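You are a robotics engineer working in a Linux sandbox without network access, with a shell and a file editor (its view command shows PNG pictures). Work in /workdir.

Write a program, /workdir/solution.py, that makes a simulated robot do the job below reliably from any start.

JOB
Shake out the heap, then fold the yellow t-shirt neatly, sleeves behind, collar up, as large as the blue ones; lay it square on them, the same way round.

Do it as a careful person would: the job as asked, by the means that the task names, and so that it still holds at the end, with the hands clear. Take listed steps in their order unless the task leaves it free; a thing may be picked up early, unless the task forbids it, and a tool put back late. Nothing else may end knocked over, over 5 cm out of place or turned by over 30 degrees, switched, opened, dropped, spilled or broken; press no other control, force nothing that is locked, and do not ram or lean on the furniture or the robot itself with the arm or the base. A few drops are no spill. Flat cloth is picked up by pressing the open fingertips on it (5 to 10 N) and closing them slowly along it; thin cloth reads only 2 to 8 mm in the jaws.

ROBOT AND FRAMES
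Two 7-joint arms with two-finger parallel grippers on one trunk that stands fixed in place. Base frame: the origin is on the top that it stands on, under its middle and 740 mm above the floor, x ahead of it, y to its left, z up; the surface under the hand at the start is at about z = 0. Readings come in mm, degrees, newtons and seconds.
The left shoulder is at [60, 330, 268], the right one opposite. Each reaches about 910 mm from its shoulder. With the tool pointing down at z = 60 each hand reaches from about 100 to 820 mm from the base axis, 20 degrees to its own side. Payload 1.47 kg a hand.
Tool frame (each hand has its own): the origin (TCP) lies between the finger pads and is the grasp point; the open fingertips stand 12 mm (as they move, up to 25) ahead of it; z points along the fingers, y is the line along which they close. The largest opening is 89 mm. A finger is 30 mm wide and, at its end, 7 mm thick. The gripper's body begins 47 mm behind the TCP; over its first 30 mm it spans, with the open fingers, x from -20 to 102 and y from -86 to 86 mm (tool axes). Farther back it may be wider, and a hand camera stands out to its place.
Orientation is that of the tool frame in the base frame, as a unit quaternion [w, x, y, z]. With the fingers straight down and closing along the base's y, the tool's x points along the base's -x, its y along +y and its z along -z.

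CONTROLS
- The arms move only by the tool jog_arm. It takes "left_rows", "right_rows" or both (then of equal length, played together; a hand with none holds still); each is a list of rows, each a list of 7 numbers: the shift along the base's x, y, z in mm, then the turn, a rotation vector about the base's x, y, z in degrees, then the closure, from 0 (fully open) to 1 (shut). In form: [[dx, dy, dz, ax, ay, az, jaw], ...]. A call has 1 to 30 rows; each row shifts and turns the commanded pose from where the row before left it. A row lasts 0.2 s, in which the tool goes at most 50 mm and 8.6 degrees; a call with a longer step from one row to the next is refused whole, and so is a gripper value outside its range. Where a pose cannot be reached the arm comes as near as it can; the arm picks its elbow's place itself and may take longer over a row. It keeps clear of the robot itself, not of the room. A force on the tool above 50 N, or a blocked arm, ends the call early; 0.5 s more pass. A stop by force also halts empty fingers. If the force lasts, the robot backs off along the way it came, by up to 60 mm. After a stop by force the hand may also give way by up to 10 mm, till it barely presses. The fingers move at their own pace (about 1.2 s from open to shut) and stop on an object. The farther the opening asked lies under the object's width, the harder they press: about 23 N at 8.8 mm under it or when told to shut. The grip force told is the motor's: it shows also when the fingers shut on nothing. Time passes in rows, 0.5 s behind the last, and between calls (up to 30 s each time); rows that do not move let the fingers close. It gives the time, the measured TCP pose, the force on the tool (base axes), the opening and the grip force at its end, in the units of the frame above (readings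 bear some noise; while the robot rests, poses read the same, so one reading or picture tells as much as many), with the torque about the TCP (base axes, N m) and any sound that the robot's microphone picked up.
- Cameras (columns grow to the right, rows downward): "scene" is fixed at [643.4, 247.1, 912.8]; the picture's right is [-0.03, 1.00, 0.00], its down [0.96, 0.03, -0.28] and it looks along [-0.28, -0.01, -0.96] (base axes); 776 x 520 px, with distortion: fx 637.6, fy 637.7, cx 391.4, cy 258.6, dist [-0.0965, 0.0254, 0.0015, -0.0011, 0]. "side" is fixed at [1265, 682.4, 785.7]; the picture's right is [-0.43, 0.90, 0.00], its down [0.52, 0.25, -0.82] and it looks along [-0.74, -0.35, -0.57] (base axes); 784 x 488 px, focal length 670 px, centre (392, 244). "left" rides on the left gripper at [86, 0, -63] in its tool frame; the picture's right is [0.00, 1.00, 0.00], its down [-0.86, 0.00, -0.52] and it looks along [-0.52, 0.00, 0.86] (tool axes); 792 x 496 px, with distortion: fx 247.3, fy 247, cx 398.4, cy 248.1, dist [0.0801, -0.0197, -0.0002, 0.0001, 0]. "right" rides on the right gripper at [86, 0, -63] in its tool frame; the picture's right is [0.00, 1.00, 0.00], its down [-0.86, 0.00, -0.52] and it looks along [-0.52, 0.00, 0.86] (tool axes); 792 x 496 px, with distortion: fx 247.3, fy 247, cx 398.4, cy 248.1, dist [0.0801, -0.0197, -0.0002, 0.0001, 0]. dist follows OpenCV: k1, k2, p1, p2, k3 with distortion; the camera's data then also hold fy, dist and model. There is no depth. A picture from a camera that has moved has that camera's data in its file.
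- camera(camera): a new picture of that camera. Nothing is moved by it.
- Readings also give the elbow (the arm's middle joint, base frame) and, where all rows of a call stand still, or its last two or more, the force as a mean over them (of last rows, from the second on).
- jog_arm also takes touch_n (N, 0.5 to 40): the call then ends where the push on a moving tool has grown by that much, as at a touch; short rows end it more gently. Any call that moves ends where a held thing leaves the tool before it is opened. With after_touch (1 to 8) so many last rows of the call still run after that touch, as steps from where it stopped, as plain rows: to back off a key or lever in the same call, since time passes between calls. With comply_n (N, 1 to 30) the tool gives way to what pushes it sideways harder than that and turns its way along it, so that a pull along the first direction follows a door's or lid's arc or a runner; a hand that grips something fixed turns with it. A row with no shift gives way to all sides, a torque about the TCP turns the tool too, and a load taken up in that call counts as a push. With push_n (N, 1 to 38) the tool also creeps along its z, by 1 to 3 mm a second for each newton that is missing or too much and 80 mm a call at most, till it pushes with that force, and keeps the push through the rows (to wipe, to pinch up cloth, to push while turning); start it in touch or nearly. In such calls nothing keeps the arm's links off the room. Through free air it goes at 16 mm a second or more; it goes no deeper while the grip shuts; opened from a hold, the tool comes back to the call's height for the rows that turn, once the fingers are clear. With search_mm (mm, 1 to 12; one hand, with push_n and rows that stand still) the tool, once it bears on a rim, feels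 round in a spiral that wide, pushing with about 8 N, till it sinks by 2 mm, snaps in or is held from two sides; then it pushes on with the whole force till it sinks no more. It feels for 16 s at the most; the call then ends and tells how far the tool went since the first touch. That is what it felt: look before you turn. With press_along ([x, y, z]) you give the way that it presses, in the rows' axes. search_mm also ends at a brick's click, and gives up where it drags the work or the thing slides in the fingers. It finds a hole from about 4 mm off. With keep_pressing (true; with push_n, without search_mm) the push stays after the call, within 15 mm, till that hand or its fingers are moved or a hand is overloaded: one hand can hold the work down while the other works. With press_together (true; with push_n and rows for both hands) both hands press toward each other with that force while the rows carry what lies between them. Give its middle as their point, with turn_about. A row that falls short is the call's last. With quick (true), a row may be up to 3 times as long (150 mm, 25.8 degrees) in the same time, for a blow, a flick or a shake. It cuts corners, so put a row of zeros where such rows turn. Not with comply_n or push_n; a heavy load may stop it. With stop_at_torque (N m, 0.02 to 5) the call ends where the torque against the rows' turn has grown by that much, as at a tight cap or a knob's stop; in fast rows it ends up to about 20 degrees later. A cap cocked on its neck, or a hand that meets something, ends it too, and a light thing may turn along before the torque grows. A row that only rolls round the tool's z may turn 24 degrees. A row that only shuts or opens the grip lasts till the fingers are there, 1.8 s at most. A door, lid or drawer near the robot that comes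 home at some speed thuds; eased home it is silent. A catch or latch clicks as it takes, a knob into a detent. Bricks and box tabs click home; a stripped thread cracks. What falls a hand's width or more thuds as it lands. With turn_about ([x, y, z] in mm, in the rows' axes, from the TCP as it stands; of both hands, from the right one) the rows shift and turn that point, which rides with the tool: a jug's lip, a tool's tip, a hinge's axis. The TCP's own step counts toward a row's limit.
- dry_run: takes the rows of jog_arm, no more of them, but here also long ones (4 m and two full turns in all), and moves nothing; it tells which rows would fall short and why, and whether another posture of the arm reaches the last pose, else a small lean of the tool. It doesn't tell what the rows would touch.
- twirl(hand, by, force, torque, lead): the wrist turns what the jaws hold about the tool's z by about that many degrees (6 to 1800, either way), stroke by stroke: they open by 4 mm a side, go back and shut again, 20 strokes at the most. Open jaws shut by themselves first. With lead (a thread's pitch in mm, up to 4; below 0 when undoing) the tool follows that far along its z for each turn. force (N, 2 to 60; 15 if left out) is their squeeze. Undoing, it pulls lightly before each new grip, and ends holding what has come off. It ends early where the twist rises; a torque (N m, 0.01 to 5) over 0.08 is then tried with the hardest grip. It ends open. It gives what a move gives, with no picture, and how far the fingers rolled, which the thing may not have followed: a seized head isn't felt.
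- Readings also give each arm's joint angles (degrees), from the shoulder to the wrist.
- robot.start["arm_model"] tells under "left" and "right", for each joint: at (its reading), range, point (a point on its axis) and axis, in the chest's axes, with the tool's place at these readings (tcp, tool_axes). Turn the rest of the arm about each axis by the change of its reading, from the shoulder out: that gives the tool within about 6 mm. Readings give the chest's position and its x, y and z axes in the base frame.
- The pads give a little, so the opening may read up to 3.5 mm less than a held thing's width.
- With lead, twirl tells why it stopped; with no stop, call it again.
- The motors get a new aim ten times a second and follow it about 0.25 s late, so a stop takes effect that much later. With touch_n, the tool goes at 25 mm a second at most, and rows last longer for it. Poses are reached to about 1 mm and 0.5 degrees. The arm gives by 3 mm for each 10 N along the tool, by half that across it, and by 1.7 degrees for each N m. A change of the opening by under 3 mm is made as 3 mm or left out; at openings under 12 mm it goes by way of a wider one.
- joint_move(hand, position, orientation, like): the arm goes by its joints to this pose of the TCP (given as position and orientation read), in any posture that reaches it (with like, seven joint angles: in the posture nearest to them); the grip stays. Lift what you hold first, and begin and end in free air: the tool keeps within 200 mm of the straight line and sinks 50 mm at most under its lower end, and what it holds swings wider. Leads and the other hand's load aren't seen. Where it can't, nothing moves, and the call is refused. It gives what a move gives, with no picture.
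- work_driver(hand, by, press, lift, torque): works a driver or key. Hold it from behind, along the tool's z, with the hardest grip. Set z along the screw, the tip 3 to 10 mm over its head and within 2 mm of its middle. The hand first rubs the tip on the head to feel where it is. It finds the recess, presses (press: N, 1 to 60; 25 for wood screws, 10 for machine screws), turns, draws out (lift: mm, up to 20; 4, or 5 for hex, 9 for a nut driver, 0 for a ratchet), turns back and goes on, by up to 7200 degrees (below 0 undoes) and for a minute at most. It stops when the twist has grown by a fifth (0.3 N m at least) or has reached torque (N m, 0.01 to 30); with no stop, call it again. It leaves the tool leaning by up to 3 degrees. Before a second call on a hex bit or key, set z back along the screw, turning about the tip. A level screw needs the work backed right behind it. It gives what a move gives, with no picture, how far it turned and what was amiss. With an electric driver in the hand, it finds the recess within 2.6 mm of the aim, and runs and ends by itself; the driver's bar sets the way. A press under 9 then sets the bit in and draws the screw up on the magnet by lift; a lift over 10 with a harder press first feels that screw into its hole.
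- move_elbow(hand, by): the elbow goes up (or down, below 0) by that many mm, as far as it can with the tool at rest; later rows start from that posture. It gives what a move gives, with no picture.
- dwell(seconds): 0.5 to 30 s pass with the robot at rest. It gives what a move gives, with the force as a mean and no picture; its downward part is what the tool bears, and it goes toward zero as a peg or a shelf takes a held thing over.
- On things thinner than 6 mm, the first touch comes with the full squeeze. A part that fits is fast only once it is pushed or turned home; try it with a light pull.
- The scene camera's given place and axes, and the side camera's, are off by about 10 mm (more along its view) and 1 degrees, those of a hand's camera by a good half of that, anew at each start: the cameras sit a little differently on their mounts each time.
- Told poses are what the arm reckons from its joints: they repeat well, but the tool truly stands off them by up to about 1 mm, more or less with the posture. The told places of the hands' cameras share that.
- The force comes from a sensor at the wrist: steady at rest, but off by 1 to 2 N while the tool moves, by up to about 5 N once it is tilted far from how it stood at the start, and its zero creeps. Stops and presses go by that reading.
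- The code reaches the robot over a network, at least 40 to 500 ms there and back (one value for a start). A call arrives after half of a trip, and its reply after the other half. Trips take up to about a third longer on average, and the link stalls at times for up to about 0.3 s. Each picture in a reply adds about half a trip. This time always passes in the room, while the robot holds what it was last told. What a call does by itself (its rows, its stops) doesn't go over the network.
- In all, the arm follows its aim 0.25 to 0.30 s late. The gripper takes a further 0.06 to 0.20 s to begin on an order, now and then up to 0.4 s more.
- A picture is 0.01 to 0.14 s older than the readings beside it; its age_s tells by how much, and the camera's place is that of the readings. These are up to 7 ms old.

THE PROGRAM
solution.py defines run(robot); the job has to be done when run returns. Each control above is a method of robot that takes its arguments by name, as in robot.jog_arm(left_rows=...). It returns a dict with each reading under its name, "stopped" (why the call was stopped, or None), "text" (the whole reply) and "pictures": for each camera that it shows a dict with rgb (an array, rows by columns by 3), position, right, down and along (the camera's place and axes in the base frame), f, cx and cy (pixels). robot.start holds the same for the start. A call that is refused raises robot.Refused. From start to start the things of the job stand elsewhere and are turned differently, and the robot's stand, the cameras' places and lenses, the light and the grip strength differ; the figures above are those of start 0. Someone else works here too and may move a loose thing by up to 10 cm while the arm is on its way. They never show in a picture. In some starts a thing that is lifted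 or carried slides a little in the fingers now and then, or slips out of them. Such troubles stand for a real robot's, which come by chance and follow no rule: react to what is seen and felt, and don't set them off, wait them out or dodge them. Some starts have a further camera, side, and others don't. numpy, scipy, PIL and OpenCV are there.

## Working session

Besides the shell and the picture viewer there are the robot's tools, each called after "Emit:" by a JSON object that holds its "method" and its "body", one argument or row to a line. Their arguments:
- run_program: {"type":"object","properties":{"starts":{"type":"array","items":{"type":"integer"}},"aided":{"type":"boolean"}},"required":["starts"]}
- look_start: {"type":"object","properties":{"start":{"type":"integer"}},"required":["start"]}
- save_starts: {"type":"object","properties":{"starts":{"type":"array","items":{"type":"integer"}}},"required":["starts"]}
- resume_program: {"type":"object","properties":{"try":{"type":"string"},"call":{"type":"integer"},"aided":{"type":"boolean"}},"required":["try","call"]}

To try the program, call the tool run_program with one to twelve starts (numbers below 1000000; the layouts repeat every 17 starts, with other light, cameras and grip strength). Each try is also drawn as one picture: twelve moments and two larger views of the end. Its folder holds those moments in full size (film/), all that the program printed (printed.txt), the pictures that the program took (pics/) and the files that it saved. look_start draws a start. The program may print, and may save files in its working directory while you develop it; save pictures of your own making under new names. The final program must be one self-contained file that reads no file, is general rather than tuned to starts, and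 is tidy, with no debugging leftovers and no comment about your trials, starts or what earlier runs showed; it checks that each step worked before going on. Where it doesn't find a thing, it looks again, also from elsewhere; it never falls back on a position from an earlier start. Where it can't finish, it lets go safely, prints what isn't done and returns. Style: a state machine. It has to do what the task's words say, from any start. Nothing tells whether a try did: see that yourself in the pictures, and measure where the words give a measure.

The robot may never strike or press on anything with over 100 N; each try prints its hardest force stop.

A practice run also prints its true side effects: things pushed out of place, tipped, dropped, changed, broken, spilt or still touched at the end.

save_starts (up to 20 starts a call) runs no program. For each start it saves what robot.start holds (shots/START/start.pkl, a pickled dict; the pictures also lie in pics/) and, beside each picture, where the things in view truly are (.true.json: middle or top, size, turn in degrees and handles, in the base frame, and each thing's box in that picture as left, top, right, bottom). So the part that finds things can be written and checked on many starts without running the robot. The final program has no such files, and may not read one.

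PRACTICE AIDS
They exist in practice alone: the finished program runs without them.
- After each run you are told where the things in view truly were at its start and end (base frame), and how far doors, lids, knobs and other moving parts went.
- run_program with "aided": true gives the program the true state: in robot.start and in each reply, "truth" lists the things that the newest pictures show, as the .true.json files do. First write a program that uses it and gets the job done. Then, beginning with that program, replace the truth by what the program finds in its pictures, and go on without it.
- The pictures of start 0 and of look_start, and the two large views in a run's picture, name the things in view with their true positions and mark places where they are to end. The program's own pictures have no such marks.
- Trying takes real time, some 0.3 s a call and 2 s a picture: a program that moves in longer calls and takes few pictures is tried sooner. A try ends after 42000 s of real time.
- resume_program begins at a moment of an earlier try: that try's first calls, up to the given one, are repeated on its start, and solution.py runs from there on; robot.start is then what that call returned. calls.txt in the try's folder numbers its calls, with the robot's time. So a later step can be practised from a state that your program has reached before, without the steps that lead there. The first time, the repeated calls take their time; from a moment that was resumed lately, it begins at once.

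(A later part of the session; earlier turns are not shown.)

View /tmp/m0.jpg

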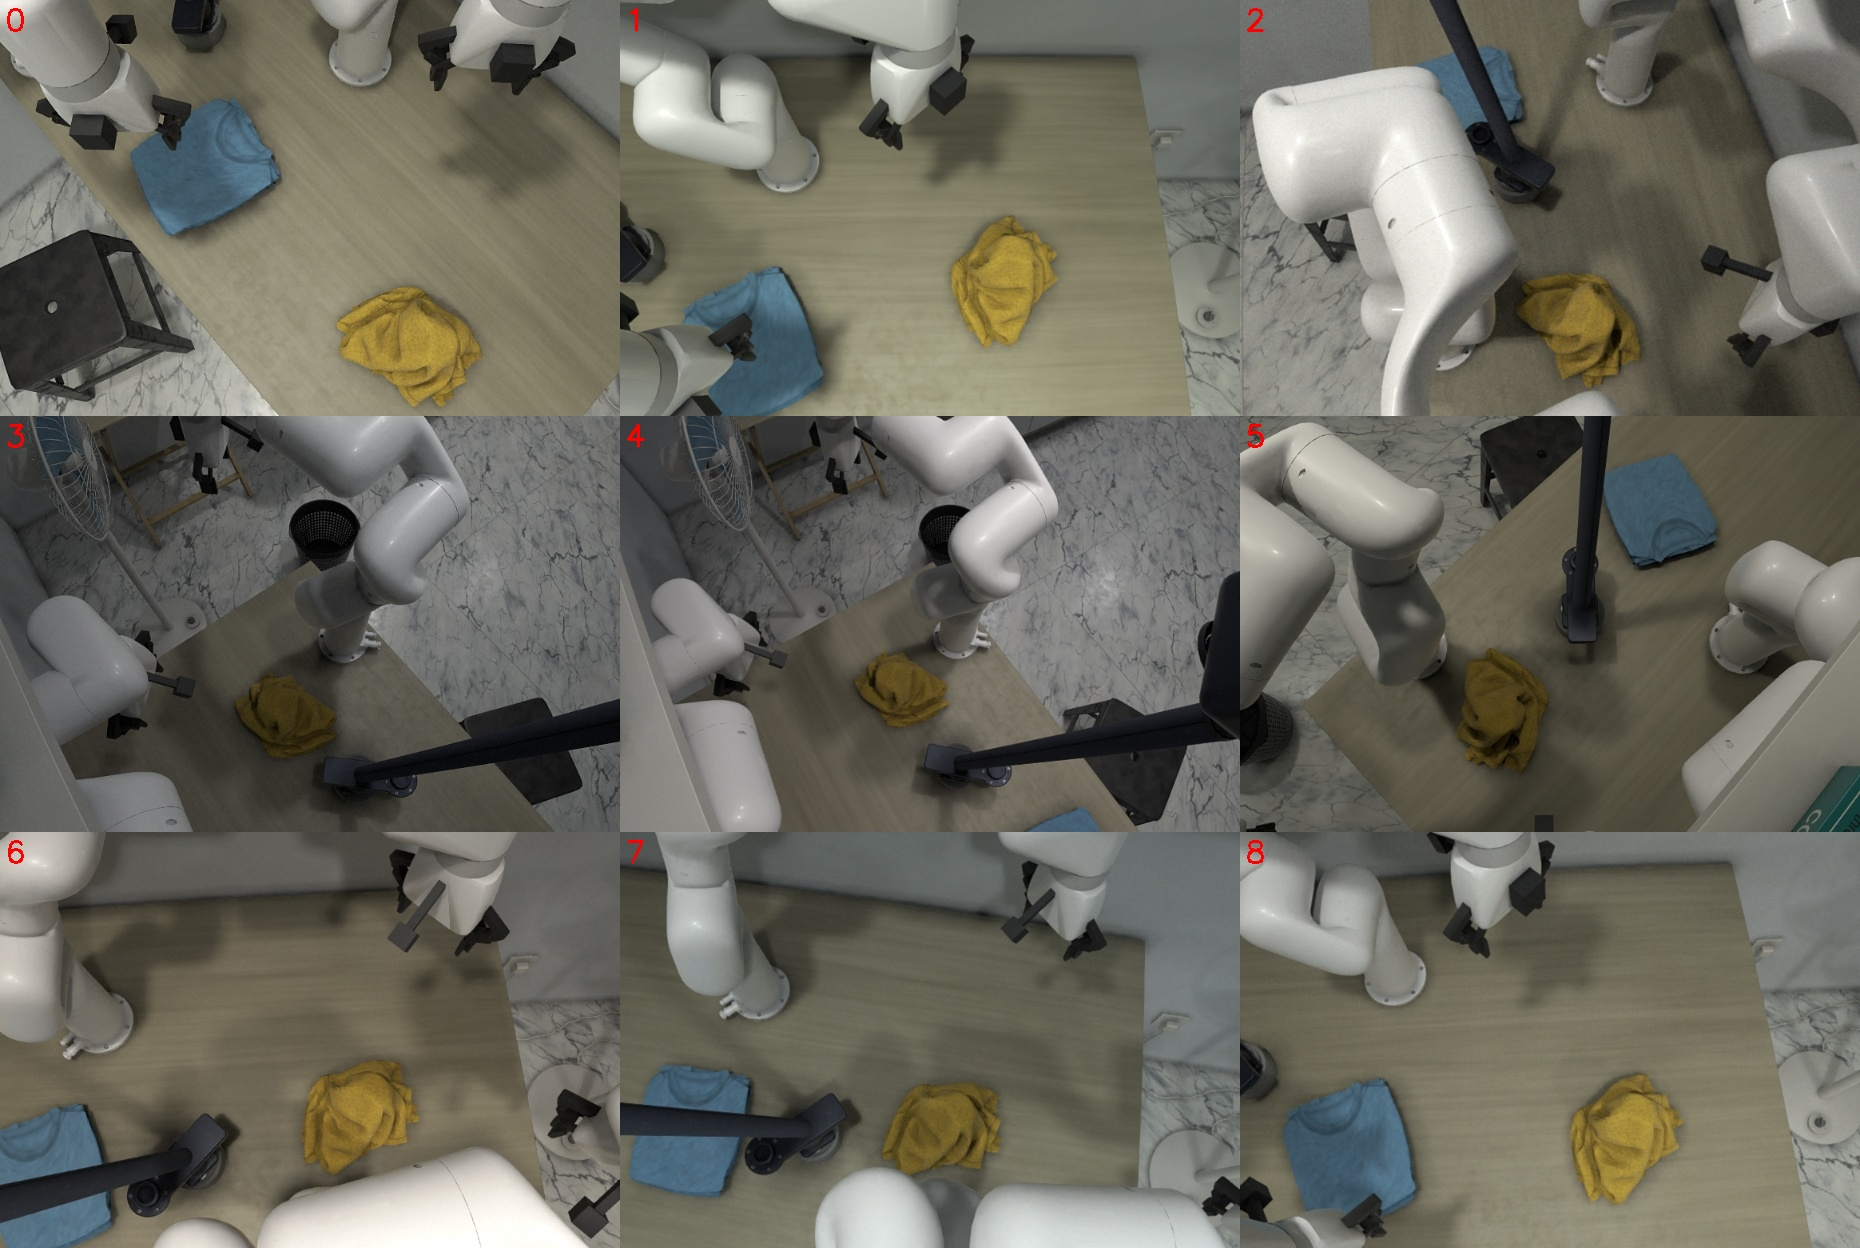

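View /tmp/m1.jpg

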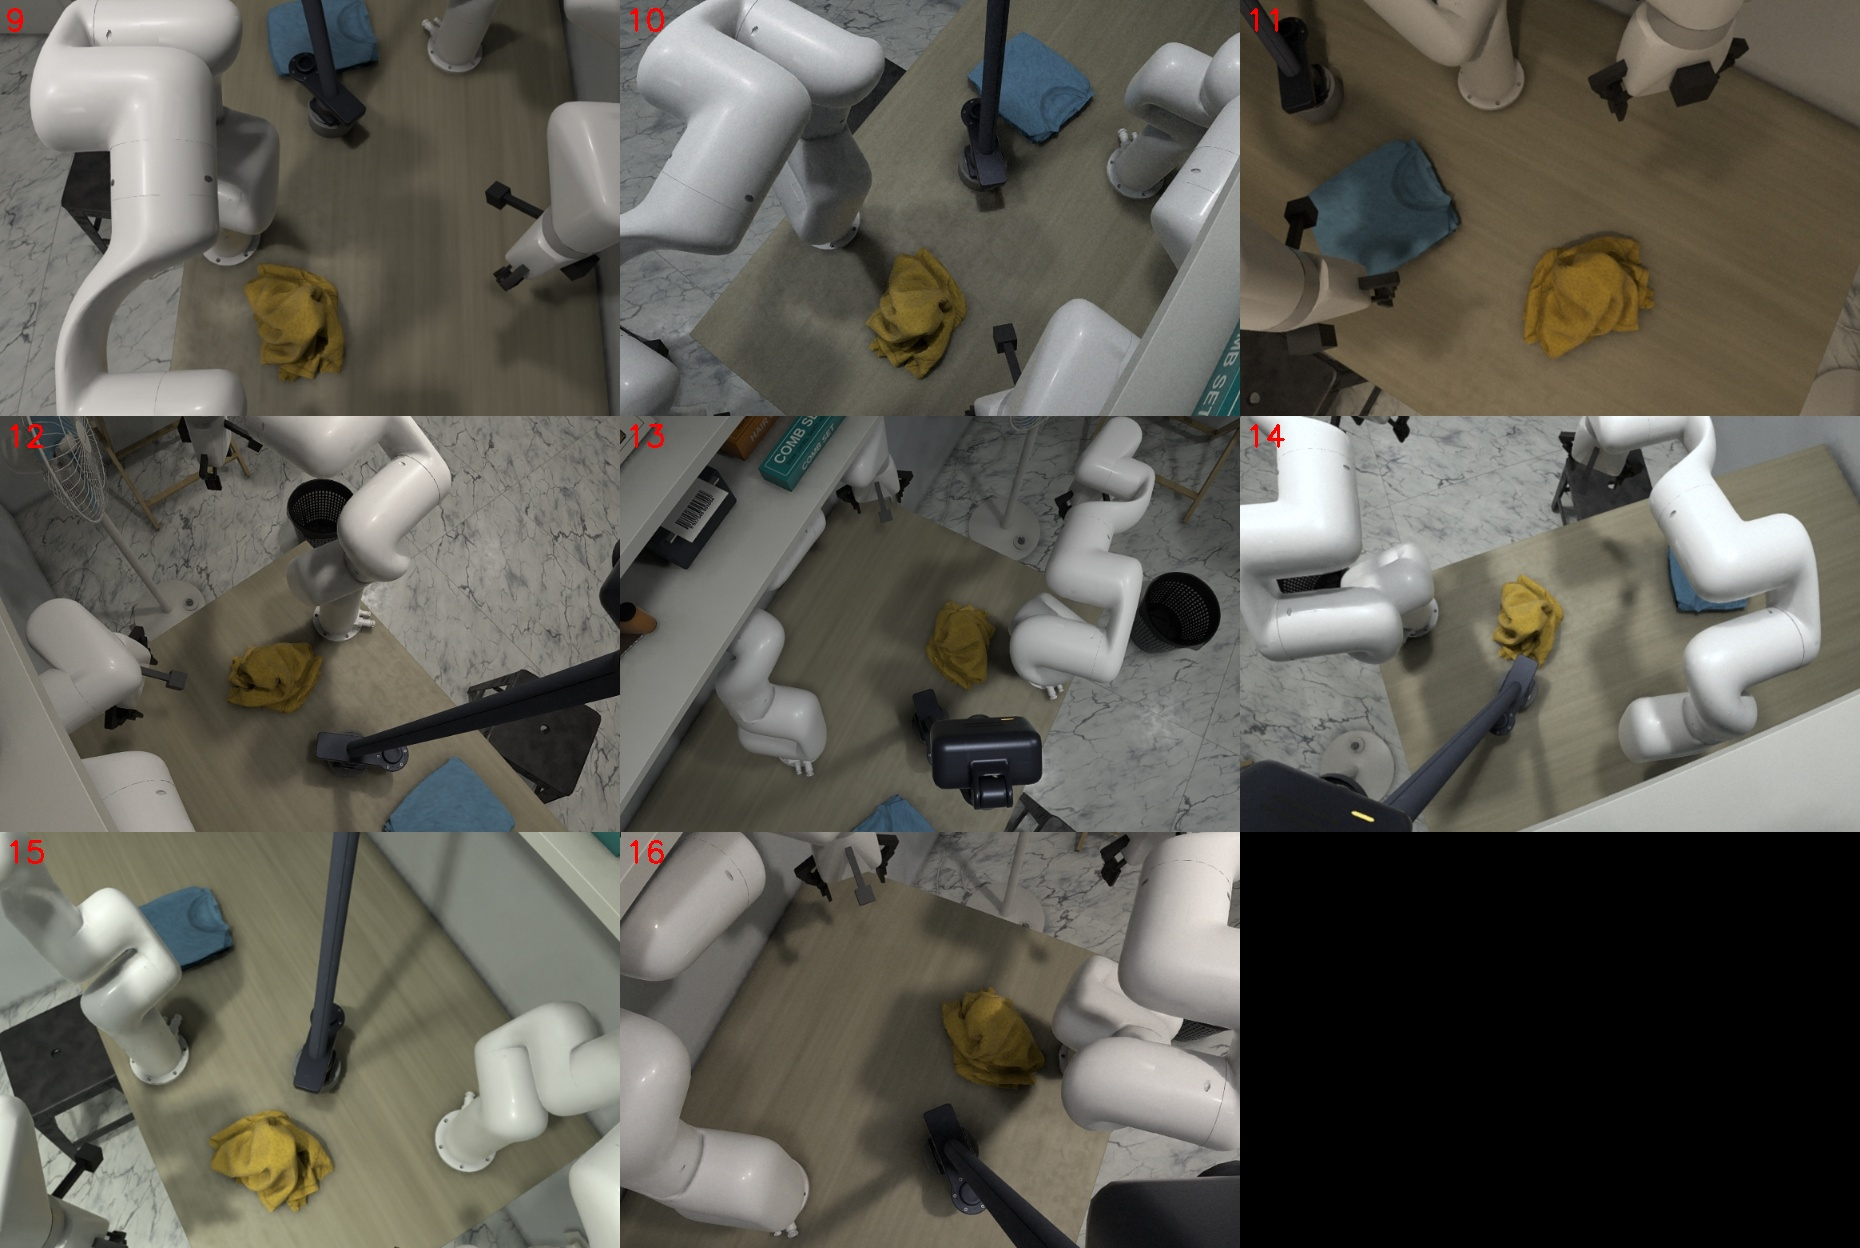

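```bash
cd /workdir; mkdir -p dev; cat > dev/ov.py <<'E'
import pickle,json,numpy as np,cv2
def proj(p,P):
    d=P-p['position']; x=d@p['right'];y=d@p['down'];z=d@p['along']
    zz=np.maximum(z,1e-3);x=x/zz;y=y/zz
    r2=x*x+y*y
    ok=(z>1)&(r2<3.6)
    if 'dist' in p:
        k1,k2,p1,p2,k3=p['dist'][:5]
        g=1+k1*r2+k2*r2**2+k3*r2**3
        x,y=x*g+2*p1*x*y+p2*(r2+2*x*x),y*g+p1*(r2+2*y*y)+2*p2*x*y
    u=p['f']*x+p['cx'];v=p.get('fy',p['f'])*y+p['cy']
    return np.where(ok,u,-10),np.where(ok,v,-10)
if __name__=='__main__':
  out=[]
  for i in range(17):
    s=pickle.load(open(f'shots/{i}/start.pkl','rb'))
    th={}
    for c in s['pictures']:
        for t in json.load(open(f'shots/{i}/pics/000_{c}.true.json'))['things']:
            th[(t['name'],t['centre'][2])]=t
    print(i,list(s['pictures']),'L',s['left_position'],s['left_orientation'],'R',s['right_position'],s['right_orientation'])
    p=s['pictures']['scene'];print('   scene',p['position'],p['along'],p['f'],p['rgb'].shape, p.get('model'), '| hand f',s['pictures']['left']['f'],s['pictures']['left']['rgb'].shape,s['pictures']['left'].get('model'))
    if 'side' in s['pictures']: p=s['pictures']['side'];print('   side',p['position'],p['along'],p['f'])
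    print('   shoulders',s['arm_model']['left']['point'][0],s['arm_model']['right']['point'][0],s['chest position'])
    for t in th.values(): print('     ',{k:v for k,v in t.items() if k in('name','centre','size','yaw','foot_top_z')})
E
python3 dev/ov.py
```

```text
0 ['scene', 'right', 'left', 'side'] L [312.2, 442.6, 361.8] [-0.001, -0.001, 1.0, 0.0] R [390.5, 28.7, 333.2] [0.0, 0.0, 1.0, 0.0]
   scene [643.4 247.1 912.8] [-0.275  -0.0078 -0.9614] 637.6 (520, 776, 3) radial | hand f 247.3 (496, 792, 3) radial
   side [1265.   682.4  785.7] [-0.7403 -0.3534 -0.5719] 670.4
   shoulders [60.0, 330.0, 0.0] [60.0, -330.0, 0.0] [0.1, 0.0, 268.0]
      {'name': 'yellow t-shirt', 'centre': [609.0, 422.0, 35.0]}
      {'name': 'folded blue t-shirt', 'centre': [308.0, 45.0, 31.0], 'size': [215.0, 244.0, 21.0], 'yaw': 34.0, 'foot_top_z': [21.0, 41.0]}
      {'name': 'folded blue t-shirt', 'centre': [311.0, 45.0, 10.0], 'size': [215.0, 244.0, 21.0], 'yaw': 32.0, 'foot_top_z': [-2.0, 22.0]}
1 ['scene', 'right', 'left', 'side'] L [322.1, 453.5, 375.7] [0.0, -0.001, 1.0, 0.0] R [385.1, 68.1, 367.8] [0.0, -0.001, 1.0, 0.0]
   scene [556.6 246.6 918.2] [-0.2306  0.2303 -0.9454] 637.6 (520, 776, 3) radial | hand f 247.3 (496, 792, 3) radial
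   side [1177.3  303.   960.5] [-0.7074 -0.039  -0.7057] 670.4
   shoulders [60.0, 330.0, 0.0] [60.0, -330.0, 0.0] [-0.1, -0.1, 268.0]
      {'name': 'yellow t-shirt', 'centre': [520.0, 458.0, 35.0]}
      {'name': 'folded blue t-shirt', 'centre': [287.0, 59.0, 31.0], 'size': [215.0, 244.0, 21.0], 'yaw': 74.0, 'foot_top_z': [21.0, 41.0]}
      {'name': 'folded blue t-shirt', 'centre': [288.0, 55.0, 10.0], 'size': [215.0, 244.0, 21.0], 'yaw': 71.0, 'foot_top_z': [-2.0, 22.0]}
2 ['scene', 'right', 'left', 'side'] L [456.0, -78.4, 280.3] [0.0, 0.0, 1.0, 0.0] R [372.8, -400.3, 354.1] [0.0, -0.001, 1.0, 0.0]
   scene [ 276.2 -326.4  942.8] [-0.1941  0.2898 -0.9372] 637.6 (520, 776, 3) radial | hand f 247.3 (496, 792, 3) radial
   side [ 881.7 -621.2 1008.2] [-0.5819  0.4563 -0.6733] 670.4
   shoulders [60.0, 330.0, 0.0] [60.0, -330.0, 0.0] [-0.2, 0.1, 267.9]
      {'name': 'yellow t-shirt', 'centre': [259.0, -173.0, 35.0]}
      {'name': 'comb set box', 'centre': [428.0, 11.0, 713.0], 'size': [150.0, 48.0, 26.0], 'yaw': -45.0, 'foot_top_z': [700.0, 726.0]}
3 ['scene', 'right', 'left', 'side'] L [387.5, -54.9, 301.9] [0.0, 0.0, 1.0, 0.0] R [356.6, -494.6, 375.6] [0.0, 0.0, 1.0, 0.0]
   scene [  89.1  106.2 1000.8] [ 0.0455 -0.4174 -0.9076] 522.8 (520, 776, 3) radial | hand f 247.3 (496, 792, 3) radial
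   side [-474.6 -195.9 1163.1] [ 0.5843 -0.0081 -0.8115] 670.4
   shoulders [60.0, 330.0, 0.0] [60.0, -330.0, 0.0] [0.1, 0.0, 268.0]
      {'name': 'yellow t-shirt', 'centre': [177.0, -116.0, 35.0]}
4 ['scene', 'right', 'left', 'side'] L [455.8, -80.0, 245.5] [0.0, 0.0, 1.0, 0.0] R [368.8, -523.8, 346.1] [0.0, -0.001, 1.0, 0.0]
   scene [  61.9  108.3 1001.2] [ 0.0857 -0.4108 -0.9077] 497.6 (520, 776, 3) radial | hand f 247.3 (496, 792, 3) radial
   side [ 945.7 -405.4  639.2] [-0.8808  0.159  -0.4459] 670.4
   shoulders [60.0, 330.0, 0.0] [60.0, -330.0, 0.0] [-0.0, 0.0, 268.0]
      {'name': 'yellow t-shirt', 'centre': [175.0, -155.0, 35.0]}
      {'name': 'floor fan vanes', 'centre': [780.0, -616.0, 250.0]}
5 ['scene', 'right', 'left', 'side'] L [457.7, -70.6, 245.9] [0.0, -0.001, 1.0, 0.0] R [379.3, -493.6, 300.0] [0.0, 0.0, 1.0, 0.0]
   scene [ 279.1  -58.1 1036.8] [-0.2611  0.007  -0.9653] 637.6 (520, 776, 3) radial | hand f 247.3 (496, 792, 3) radial
   side [ 726.4 -494.6  792.5] [-0.634   0.3813 -0.6728] 670.4
   shoulders [60.0, 330.0, 0.0] [60.0, -330.0, 0.0] [0.0, -0.1, 268.1]
      {'name': 'yellow t-shirt', 'centre': [188.0, -155.0, 35.0]}
      {'name': 'floor fan vanes', 'centre': [780.0, -616.0, 250.0]}
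6 ['scene', 'right', 'left', 'side'] L [454.8, -88.5, 346.9] [0.0, 0.003, 1.0, -0.001] R [339.6, -412.0, 344.6] [0.0, 0.0, 1.0, 0.001]
   scene [  72.2 -194.9  936.1] [ 0.2313  0.2075 -0.9505] 637.6 (520, 776, 3) radial | hand f 247.3 (496, 792, 3) radial
   side [ 872.1 -397.5  587.3] [-0.8456  0.2657 -0.463 ] 670.4
   shoulders [60.0, 330.0, 0.0] [60.0, -330.0, 0.0] [-0.0, -0.0, 267.9]
      {'name': 'yellow t-shirt', 'centre': [257.0, -156.0, 35.0]}
7 ['scene', 'right', 'left', 'side'] L [489.5, -14.8, 304.6] [0.0, 0.0, 1.0, 0.0] R [396.5, -503.1, 303.9] [0.0, -0.001, 1.0, 0.0]
   scene [  76.4 -245.6  973.6] [ 0.1946  0.2742 -0.9418] 637.6 (520, 776, 3) radial | hand f 247.3 (496, 792, 3) radial
   side [ 169.1 -820.2  629.9] [ 0.2605  0.8105 -0.5246] 670.4
   shoulders [60.0, 330.0, 0.0] [60.0, -330.0, 0.0] [-0.0, 0.1, 267.9]
      {'name': 'yellow t-shirt', 'centre': [210.0, -126.0, 34.0]}
8 ['scene', 'right', 'left', 'side'] L [326.1, 422.8, 375.7] [0.0, 0.0, 1.0, 0.0] R [462.9, 5.9, 326.1] [0.001, 0.0, 1.0, 0.001]
   scene [596.4 196.9 921.8] [-0.2391  0.2588 -0.9359] 637.6 (520, 776, 3) radial | hand f 247.3 (496, 792, 3) radial
   side [1307.2  389.1  864.8] [-0.7665 -0.1482 -0.625 ] 670.4
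   shoulders [60.0, 330.0, 0.0] [60.0, -330.0, 0.0] [0.1, 0.2, 267.9]
      {'name': 'yellow t-shirt', 'centre': [604.0, 390.0, 35.0]}
      {'name': 'folded blue t-shirt', 'centre': [265.0, 39.0, 31.0], 'size': [215.0, 244.0, 21.0], 'yaw': 65.0, 'foot_top_z': [21.0, 41.0]}
      {'name': 'folded blue t-shirt', 'centre': [262.0, 33.0, 10.0], 'size': [215.0, 244.0, 21.0], 'yaw': 63.0, 'foot_top_z': [-2.0, 22.0]}
9 ['scene', 'right', 'left', 'side'] L [461.1, -34.0, 245.5] [0.0, 0.0, 1.0, 0.001] R [390.1, -532.8, 307.8] [0.0, 0.0, 1.0, 0.0]
   scene [ 367.3 -369.8  969.9] [-0.2313  0.2109 -0.9497] 637.6 (520, 776, 3) radial | hand f 247.3 (496, 792, 3) radial
   side [ 987.7 -401.1  609.2] [-0.8695  0.1673 -0.4647] 670.4
   shoulders [60.0, 330.0, 0.0] [60.0, -330.0, 0.0] [-0.0, -0.2, 268.1]
      {'name': 'yellow t-shirt', 'centre': [276.0, -337.0, 35.0]}
10 ['scene', 'right', 'left', 'side'] L [456.2, -81.0, 290.1] [0.0, -0.001, 1.0, 0.0] R [411.0, -492.1, 332.0] [0.001, 0.0, 1.0, 0.0]
   scene [ 372.6 -176.9 1005.2] [-0.2947  0.0591 -0.9538] 637.6 (520, 776, 3) radial | hand f 247.3 (496, 792, 3) radial
   side [ 934.5 -413.7  641.8] [-0.8502  0.1977 -0.488 ] 670.4
   shoulders [60.0, 330.0, 0.0] [60.0, -330.0, 0.0] [-0.0, 0.0, 268.2]
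      {'name': 'yellow t-shirt', 'centre': [275.0, -181.0, 35.0]}
      {'name': 'comb set box', 'centre': [428.0, 11.0, 713.0], 'size': [150.0, 48.0, 26.0], 'yaw': -45.0, 'foot_top_z': [700.0, 726.0]}
11 ['scene', 'right', 'left', 'side'] L [330.0, 505.2, 336.4] [0.0, -0.001, 1.0, 0.0] R [454.2, 90.6, 266.2] [0.0, 0.0, 1.0, 0.001]
   scene [573.5 314.6 878.2] [-0.26    0.0779 -0.9625] 637.6 (520, 776, 3) radial | hand f 247.3 (496, 792, 3) radial
   side [916.3 680.9 535. ] [-0.7103 -0.4827 -0.5123] 670.4
   shoulders [60.0, 330.0, 0.0] [60.0, -330.0, 0.0] [0.1, -0.1, 268.2]
      {'name': 'yellow t-shirt', 'centre': [491.0, 388.0, 35.0]}
      {'name': 'folded blue t-shirt', 'centre': [265.0, 83.0, 31.0], 'size': [215.0, 244.0, 21.0], 'yaw': 17.0, 'foot_top_z': [21.0, 41.0]}
      {'name': 'folded blue t-shirt', 'centre': [259.0, 77.0, 10.0], 'size': [215.0, 244.0, 21.0], 'yaw': 14.0, 'foot_top_z': [-2.0, 22.0]}
12 ['scene', 'right', 'left', 'side'] L [390.4, -33.5, 280.1] [0.0, 0.0, 1.0, 0.0] R [349.1, -513.8, 306.8] [-0.001, 0.0, 1.0, 0.001]
   scene [ 70.7 109.3 983.2] [ 0.0572 -0.4079 -0.9112] 533.4 (520, 776, 3) radial | hand f 247.3 (496, 792, 3) radial
   side [ 797.9 -490.5  723.1] [-0.7619  0.3359 -0.5538] 670.4
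   shoulders [60.0, 330.0, 0.0] [60.0, -330.0, 0.0] [-0.2, 0.1, 267.8]
      {'name': 'yellow t-shirt', 'centre': [196.0, -155.0, 35.0]}
      {'name': 'floor fan vanes', 'centre': [780.0, -617.0, 250.0]}
      {'name': 'comb set box', 'centre': [357.0, 81.0, 713.0], 'size': [150.0, 48.0, 26.0], 'yaw': -45.0, 'foot_top_z': [700.0, 726.0]}
13 ['scene', 'right', 'left', 'side'] L [494.3, -22.4, 286.5] [-0.001, 0.0, 1.0, 0.0] R [342.9, -474.9, 278.8] [0.0, 0.0, 1.0, 0.0]
   scene [-128.9   57.7 1307.1] [ 0.2899 -0.093  -0.9525] 637.6 (520, 776, 3) radial | hand f 247.3 (496, 792, 3) radial
   side [1012.6 -580.8  980.8] [-0.6953  0.3787 -0.6109] 670.4
   shoulders [60.0, 330.0, 0.0] [60.0, -330.0, 0.0] [-0.1, 0.0, 268.1]
      {'name': 'yellow t-shirt', 'centre': [185.0, -138.0, 35.0]}
14 ['scene', 'right', 'left', 'side'] L [331.9, 423.3, 375.9] [0.001, 0.0, 1.0, 0.0] R [462.5, 24.2, 290.7] [0.0, 0.001, 1.0, 0.0]
   scene [   3.5  -77.6 1026.5] [ 0.1703  0.0821 -0.982 ] 503.8 (520, 776, 3) radial | hand f 247.3 (496, 792, 3) radial
   side [ 658.1 -533.4  659.2] [-0.5709  0.6659 -0.4803] 670.4
   shoulders [60.0, 330.0, 0.0] [60.0, -330.0, 0.0] [-0.1, 0.0, 267.8]
      {'name': 'yellow t-shirt', 'centre': [164.0, 51.0, 35.0]}
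      {'name': 'folded blue t-shirt', 'centre': [496.0, -321.0, 31.0], 'size': [215.0, 244.0, 21.0], 'yaw': 120.0, 'foot_top_z': [21.0, 41.0]}
      {'name': 'folded blue t-shirt', 'centre': [498.0, -320.0, 10.0], 'size': [215.0, 244.0, 21.0], 'yaw': 118.0, 'foot_top_z': [-2.0, 22.0]}
15 ['scene', 'right', 'left', 'side'] L [423.1, 187.6, 323.2] [0.0, 0.0, 1.0, 0.0] R [409.0, -215.8, 285.0] [0.0, 0.0, 1.0, 0.0]
   scene [ 350.9   89.7 1024.7] [-0.3649 -0.1064 -0.925 ] 637.6 (520, 776, 3) radial | hand f 247.3 (496, 792, 3) radial
   side [861.8 206.4 724.9] [-0.7673 -0.3364 -0.5459] 670.4
   shoulders [60.0, 330.0, 0.0] [60.0, -330.0, 0.0] [-0.1, -0.0, 268.0]
      {'name': 'yellow t-shirt', 'centre': [197.0, -35.0, 35.0]}
16 ['scene', 'right', 'left', 'side'] L [463.5, -6.3, 245.3] [0.0, -0.001, 1.0, 0.0] R [280.9, -433.4, 300.3] [0.0, 0.0, 1.0, 0.001]
   scene [-58.7  65.1 944.9] [ 0.2969 -0.1228 -0.947 ] 606.0 (520, 776, 3) radial | hand f 247.3 (496, 792, 3) radial
   side [ 685.2 -314.9  830.9] [-0.6522  0.195  -0.7325] 670.4
   shoulders [60.0, 330.0, 0.0] [60.0, -330.0, 0.0] [0.0, 0.1, 267.9]
      {'name': 'yellow t-shirt', 'centre': [178.0, -157.0, 35.0]}
```

View /tmp/m0.jpg

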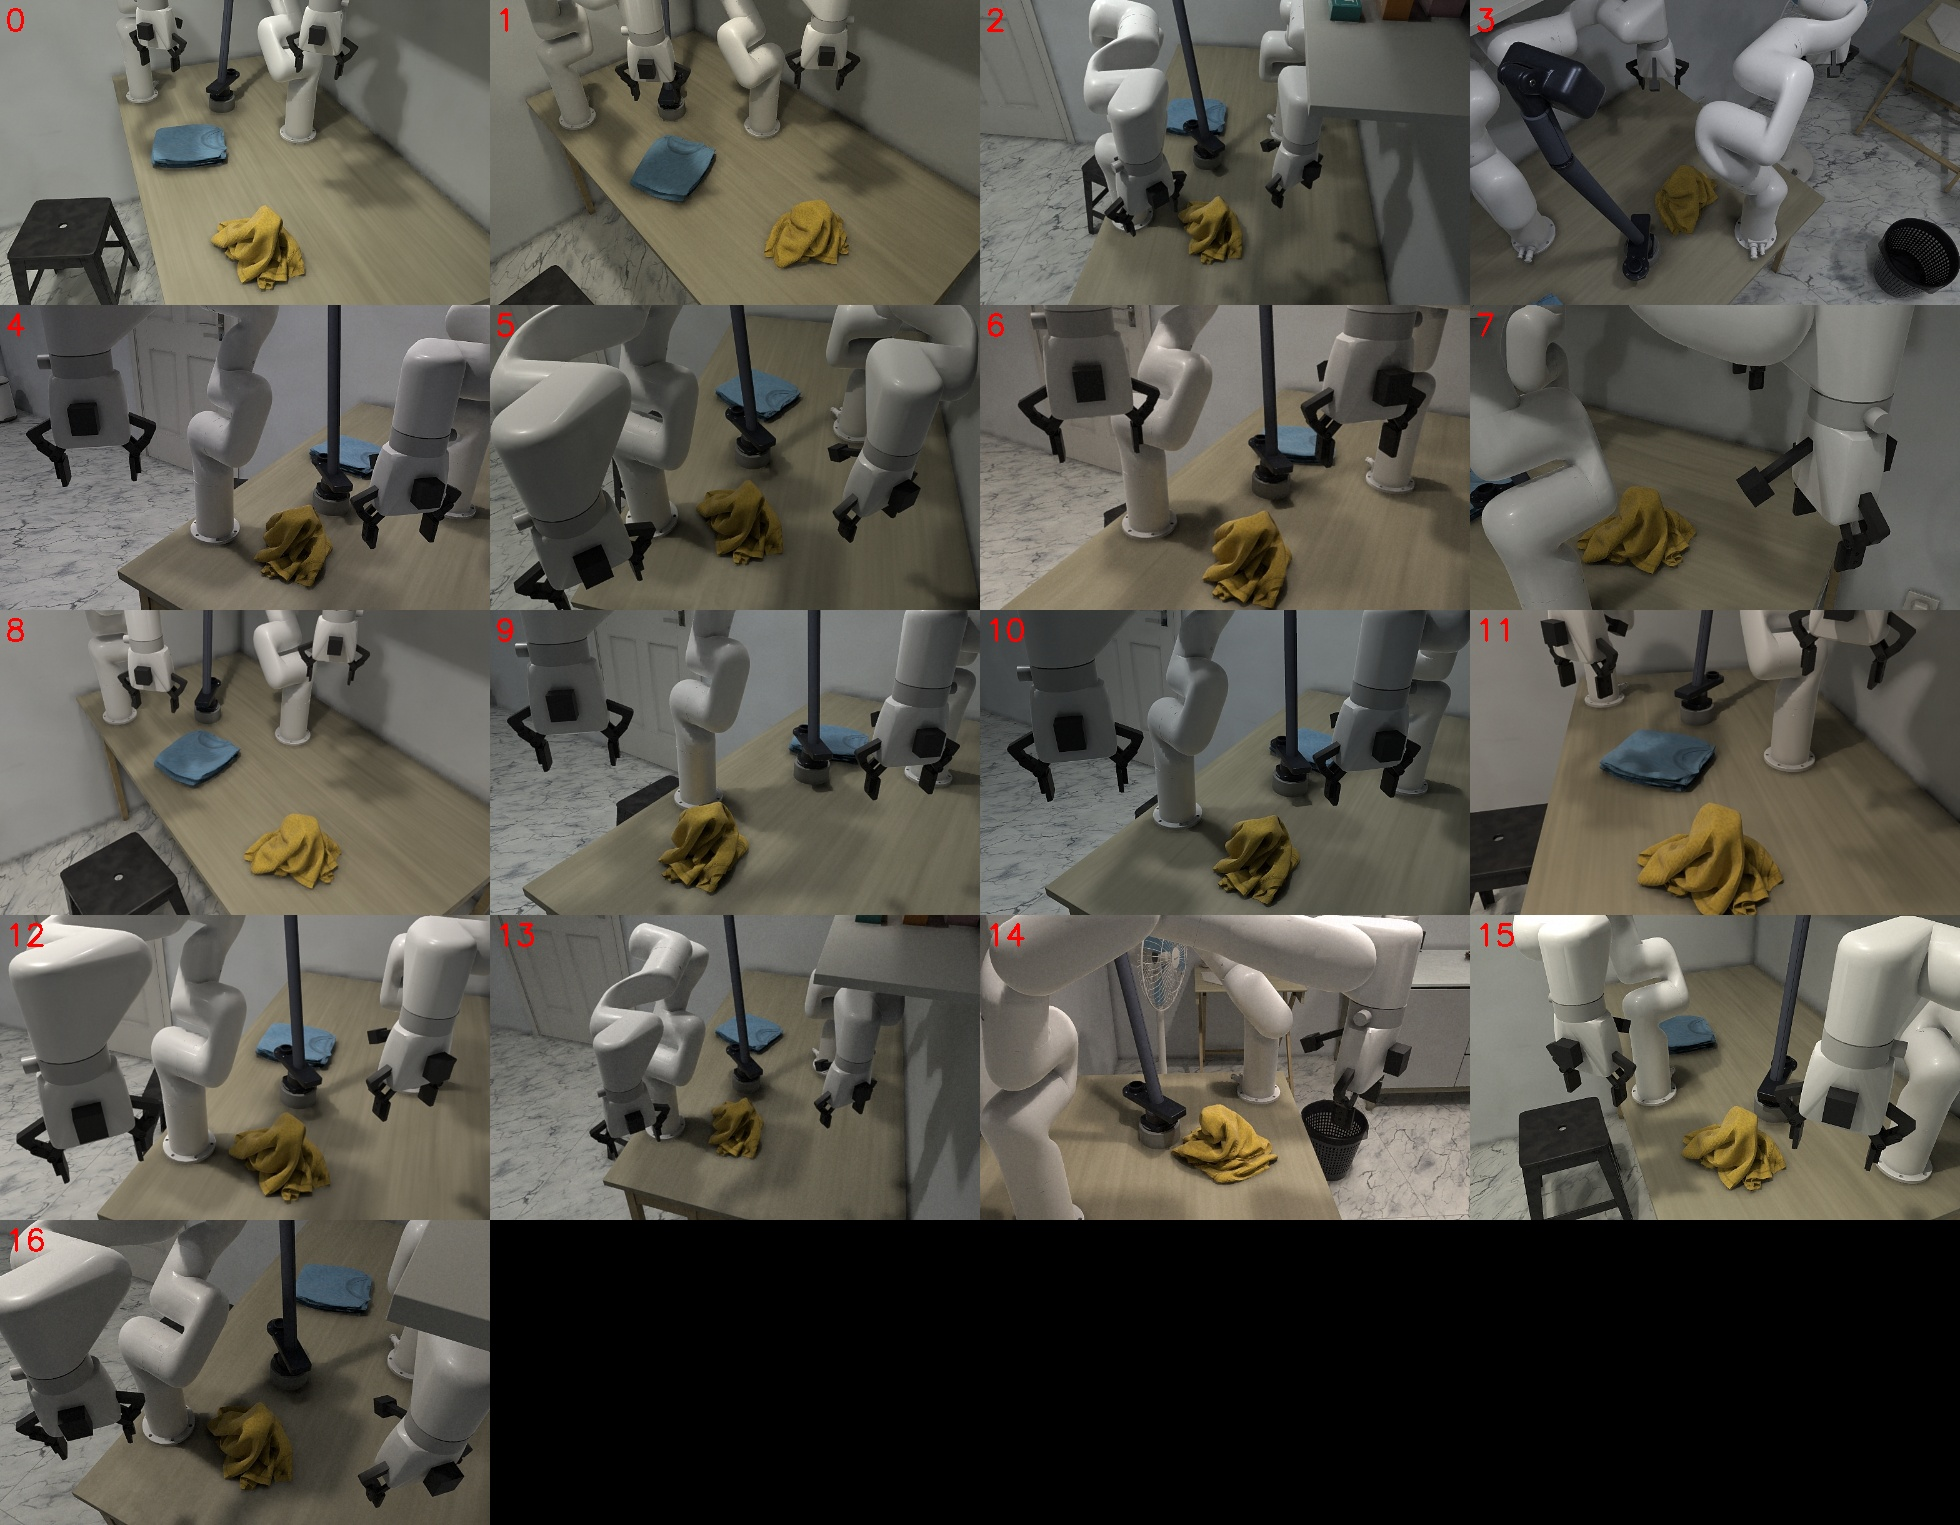

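```bash
cd /workdir; cat > dev/top.py <<'E'
import sys; sys.path.insert(0,'dev')
from ov import *
res=3.5
xs=np.arange(1150,-1000,-res); ys=np.arange(1100,-1050,-res)
X,Y=np.meshgrid(xs,ys,indexing='ij')
P=np.stack([X,Y,0*X],-1)
ims=[]
for i in range(17):
    s=pickle.load(open(f'shots/{i}/start.pkl','rb'))
    out=np.zeros(X.shape+(3,),np.uint8)
    for c in ['right','left','side','scene']:
        p=s['pictures'][c]
        u,v=proj(p,P); h,w=p['rgb'].shape[:2]
        ok=(u>0)&(v>0)&(u<w-1)&(v<h-1)
        if c=='scene':
            d=P-p['position']; ok&=(np.hypot(d@p['right'],d@p['down'])/(d@p['along'])<1.1)
        im=cv2.remap(p['rgb'][...,::-1].copy(),u.astype('f4'),v.astype('f4'),1)
        out[ok]=im[ok]
    out=np.clip(out*1.3,0,255).astype('u1')
    px=lambda x,y:(int((1100-y)/res),int((1150-x)/res))
    for c in [(60,330),(60,-330),(0,0)]: cv2.circle(out,px(*c),int(63/res),(0,0,255),1)
    for k in range(-1000,1200,200):
        for j in range(-1000,1200,200): cv2.circle(out,px(k,j),1,(255,255,0),-1)
    cv2.putText(out,str(i),(5,30),0,1,(0,0,255),2); ims.append(out)
ims.append(ims[0]*0)
for k in range(2):
    cv2.imwrite(f'/tmp/m{k}.jpg',np.vstack([np.hstack(ims[k*9+r*3:k*9+r*3+3]) for r in range(3)]))
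E
python3 dev/top.py
```

```text
(no output)
```

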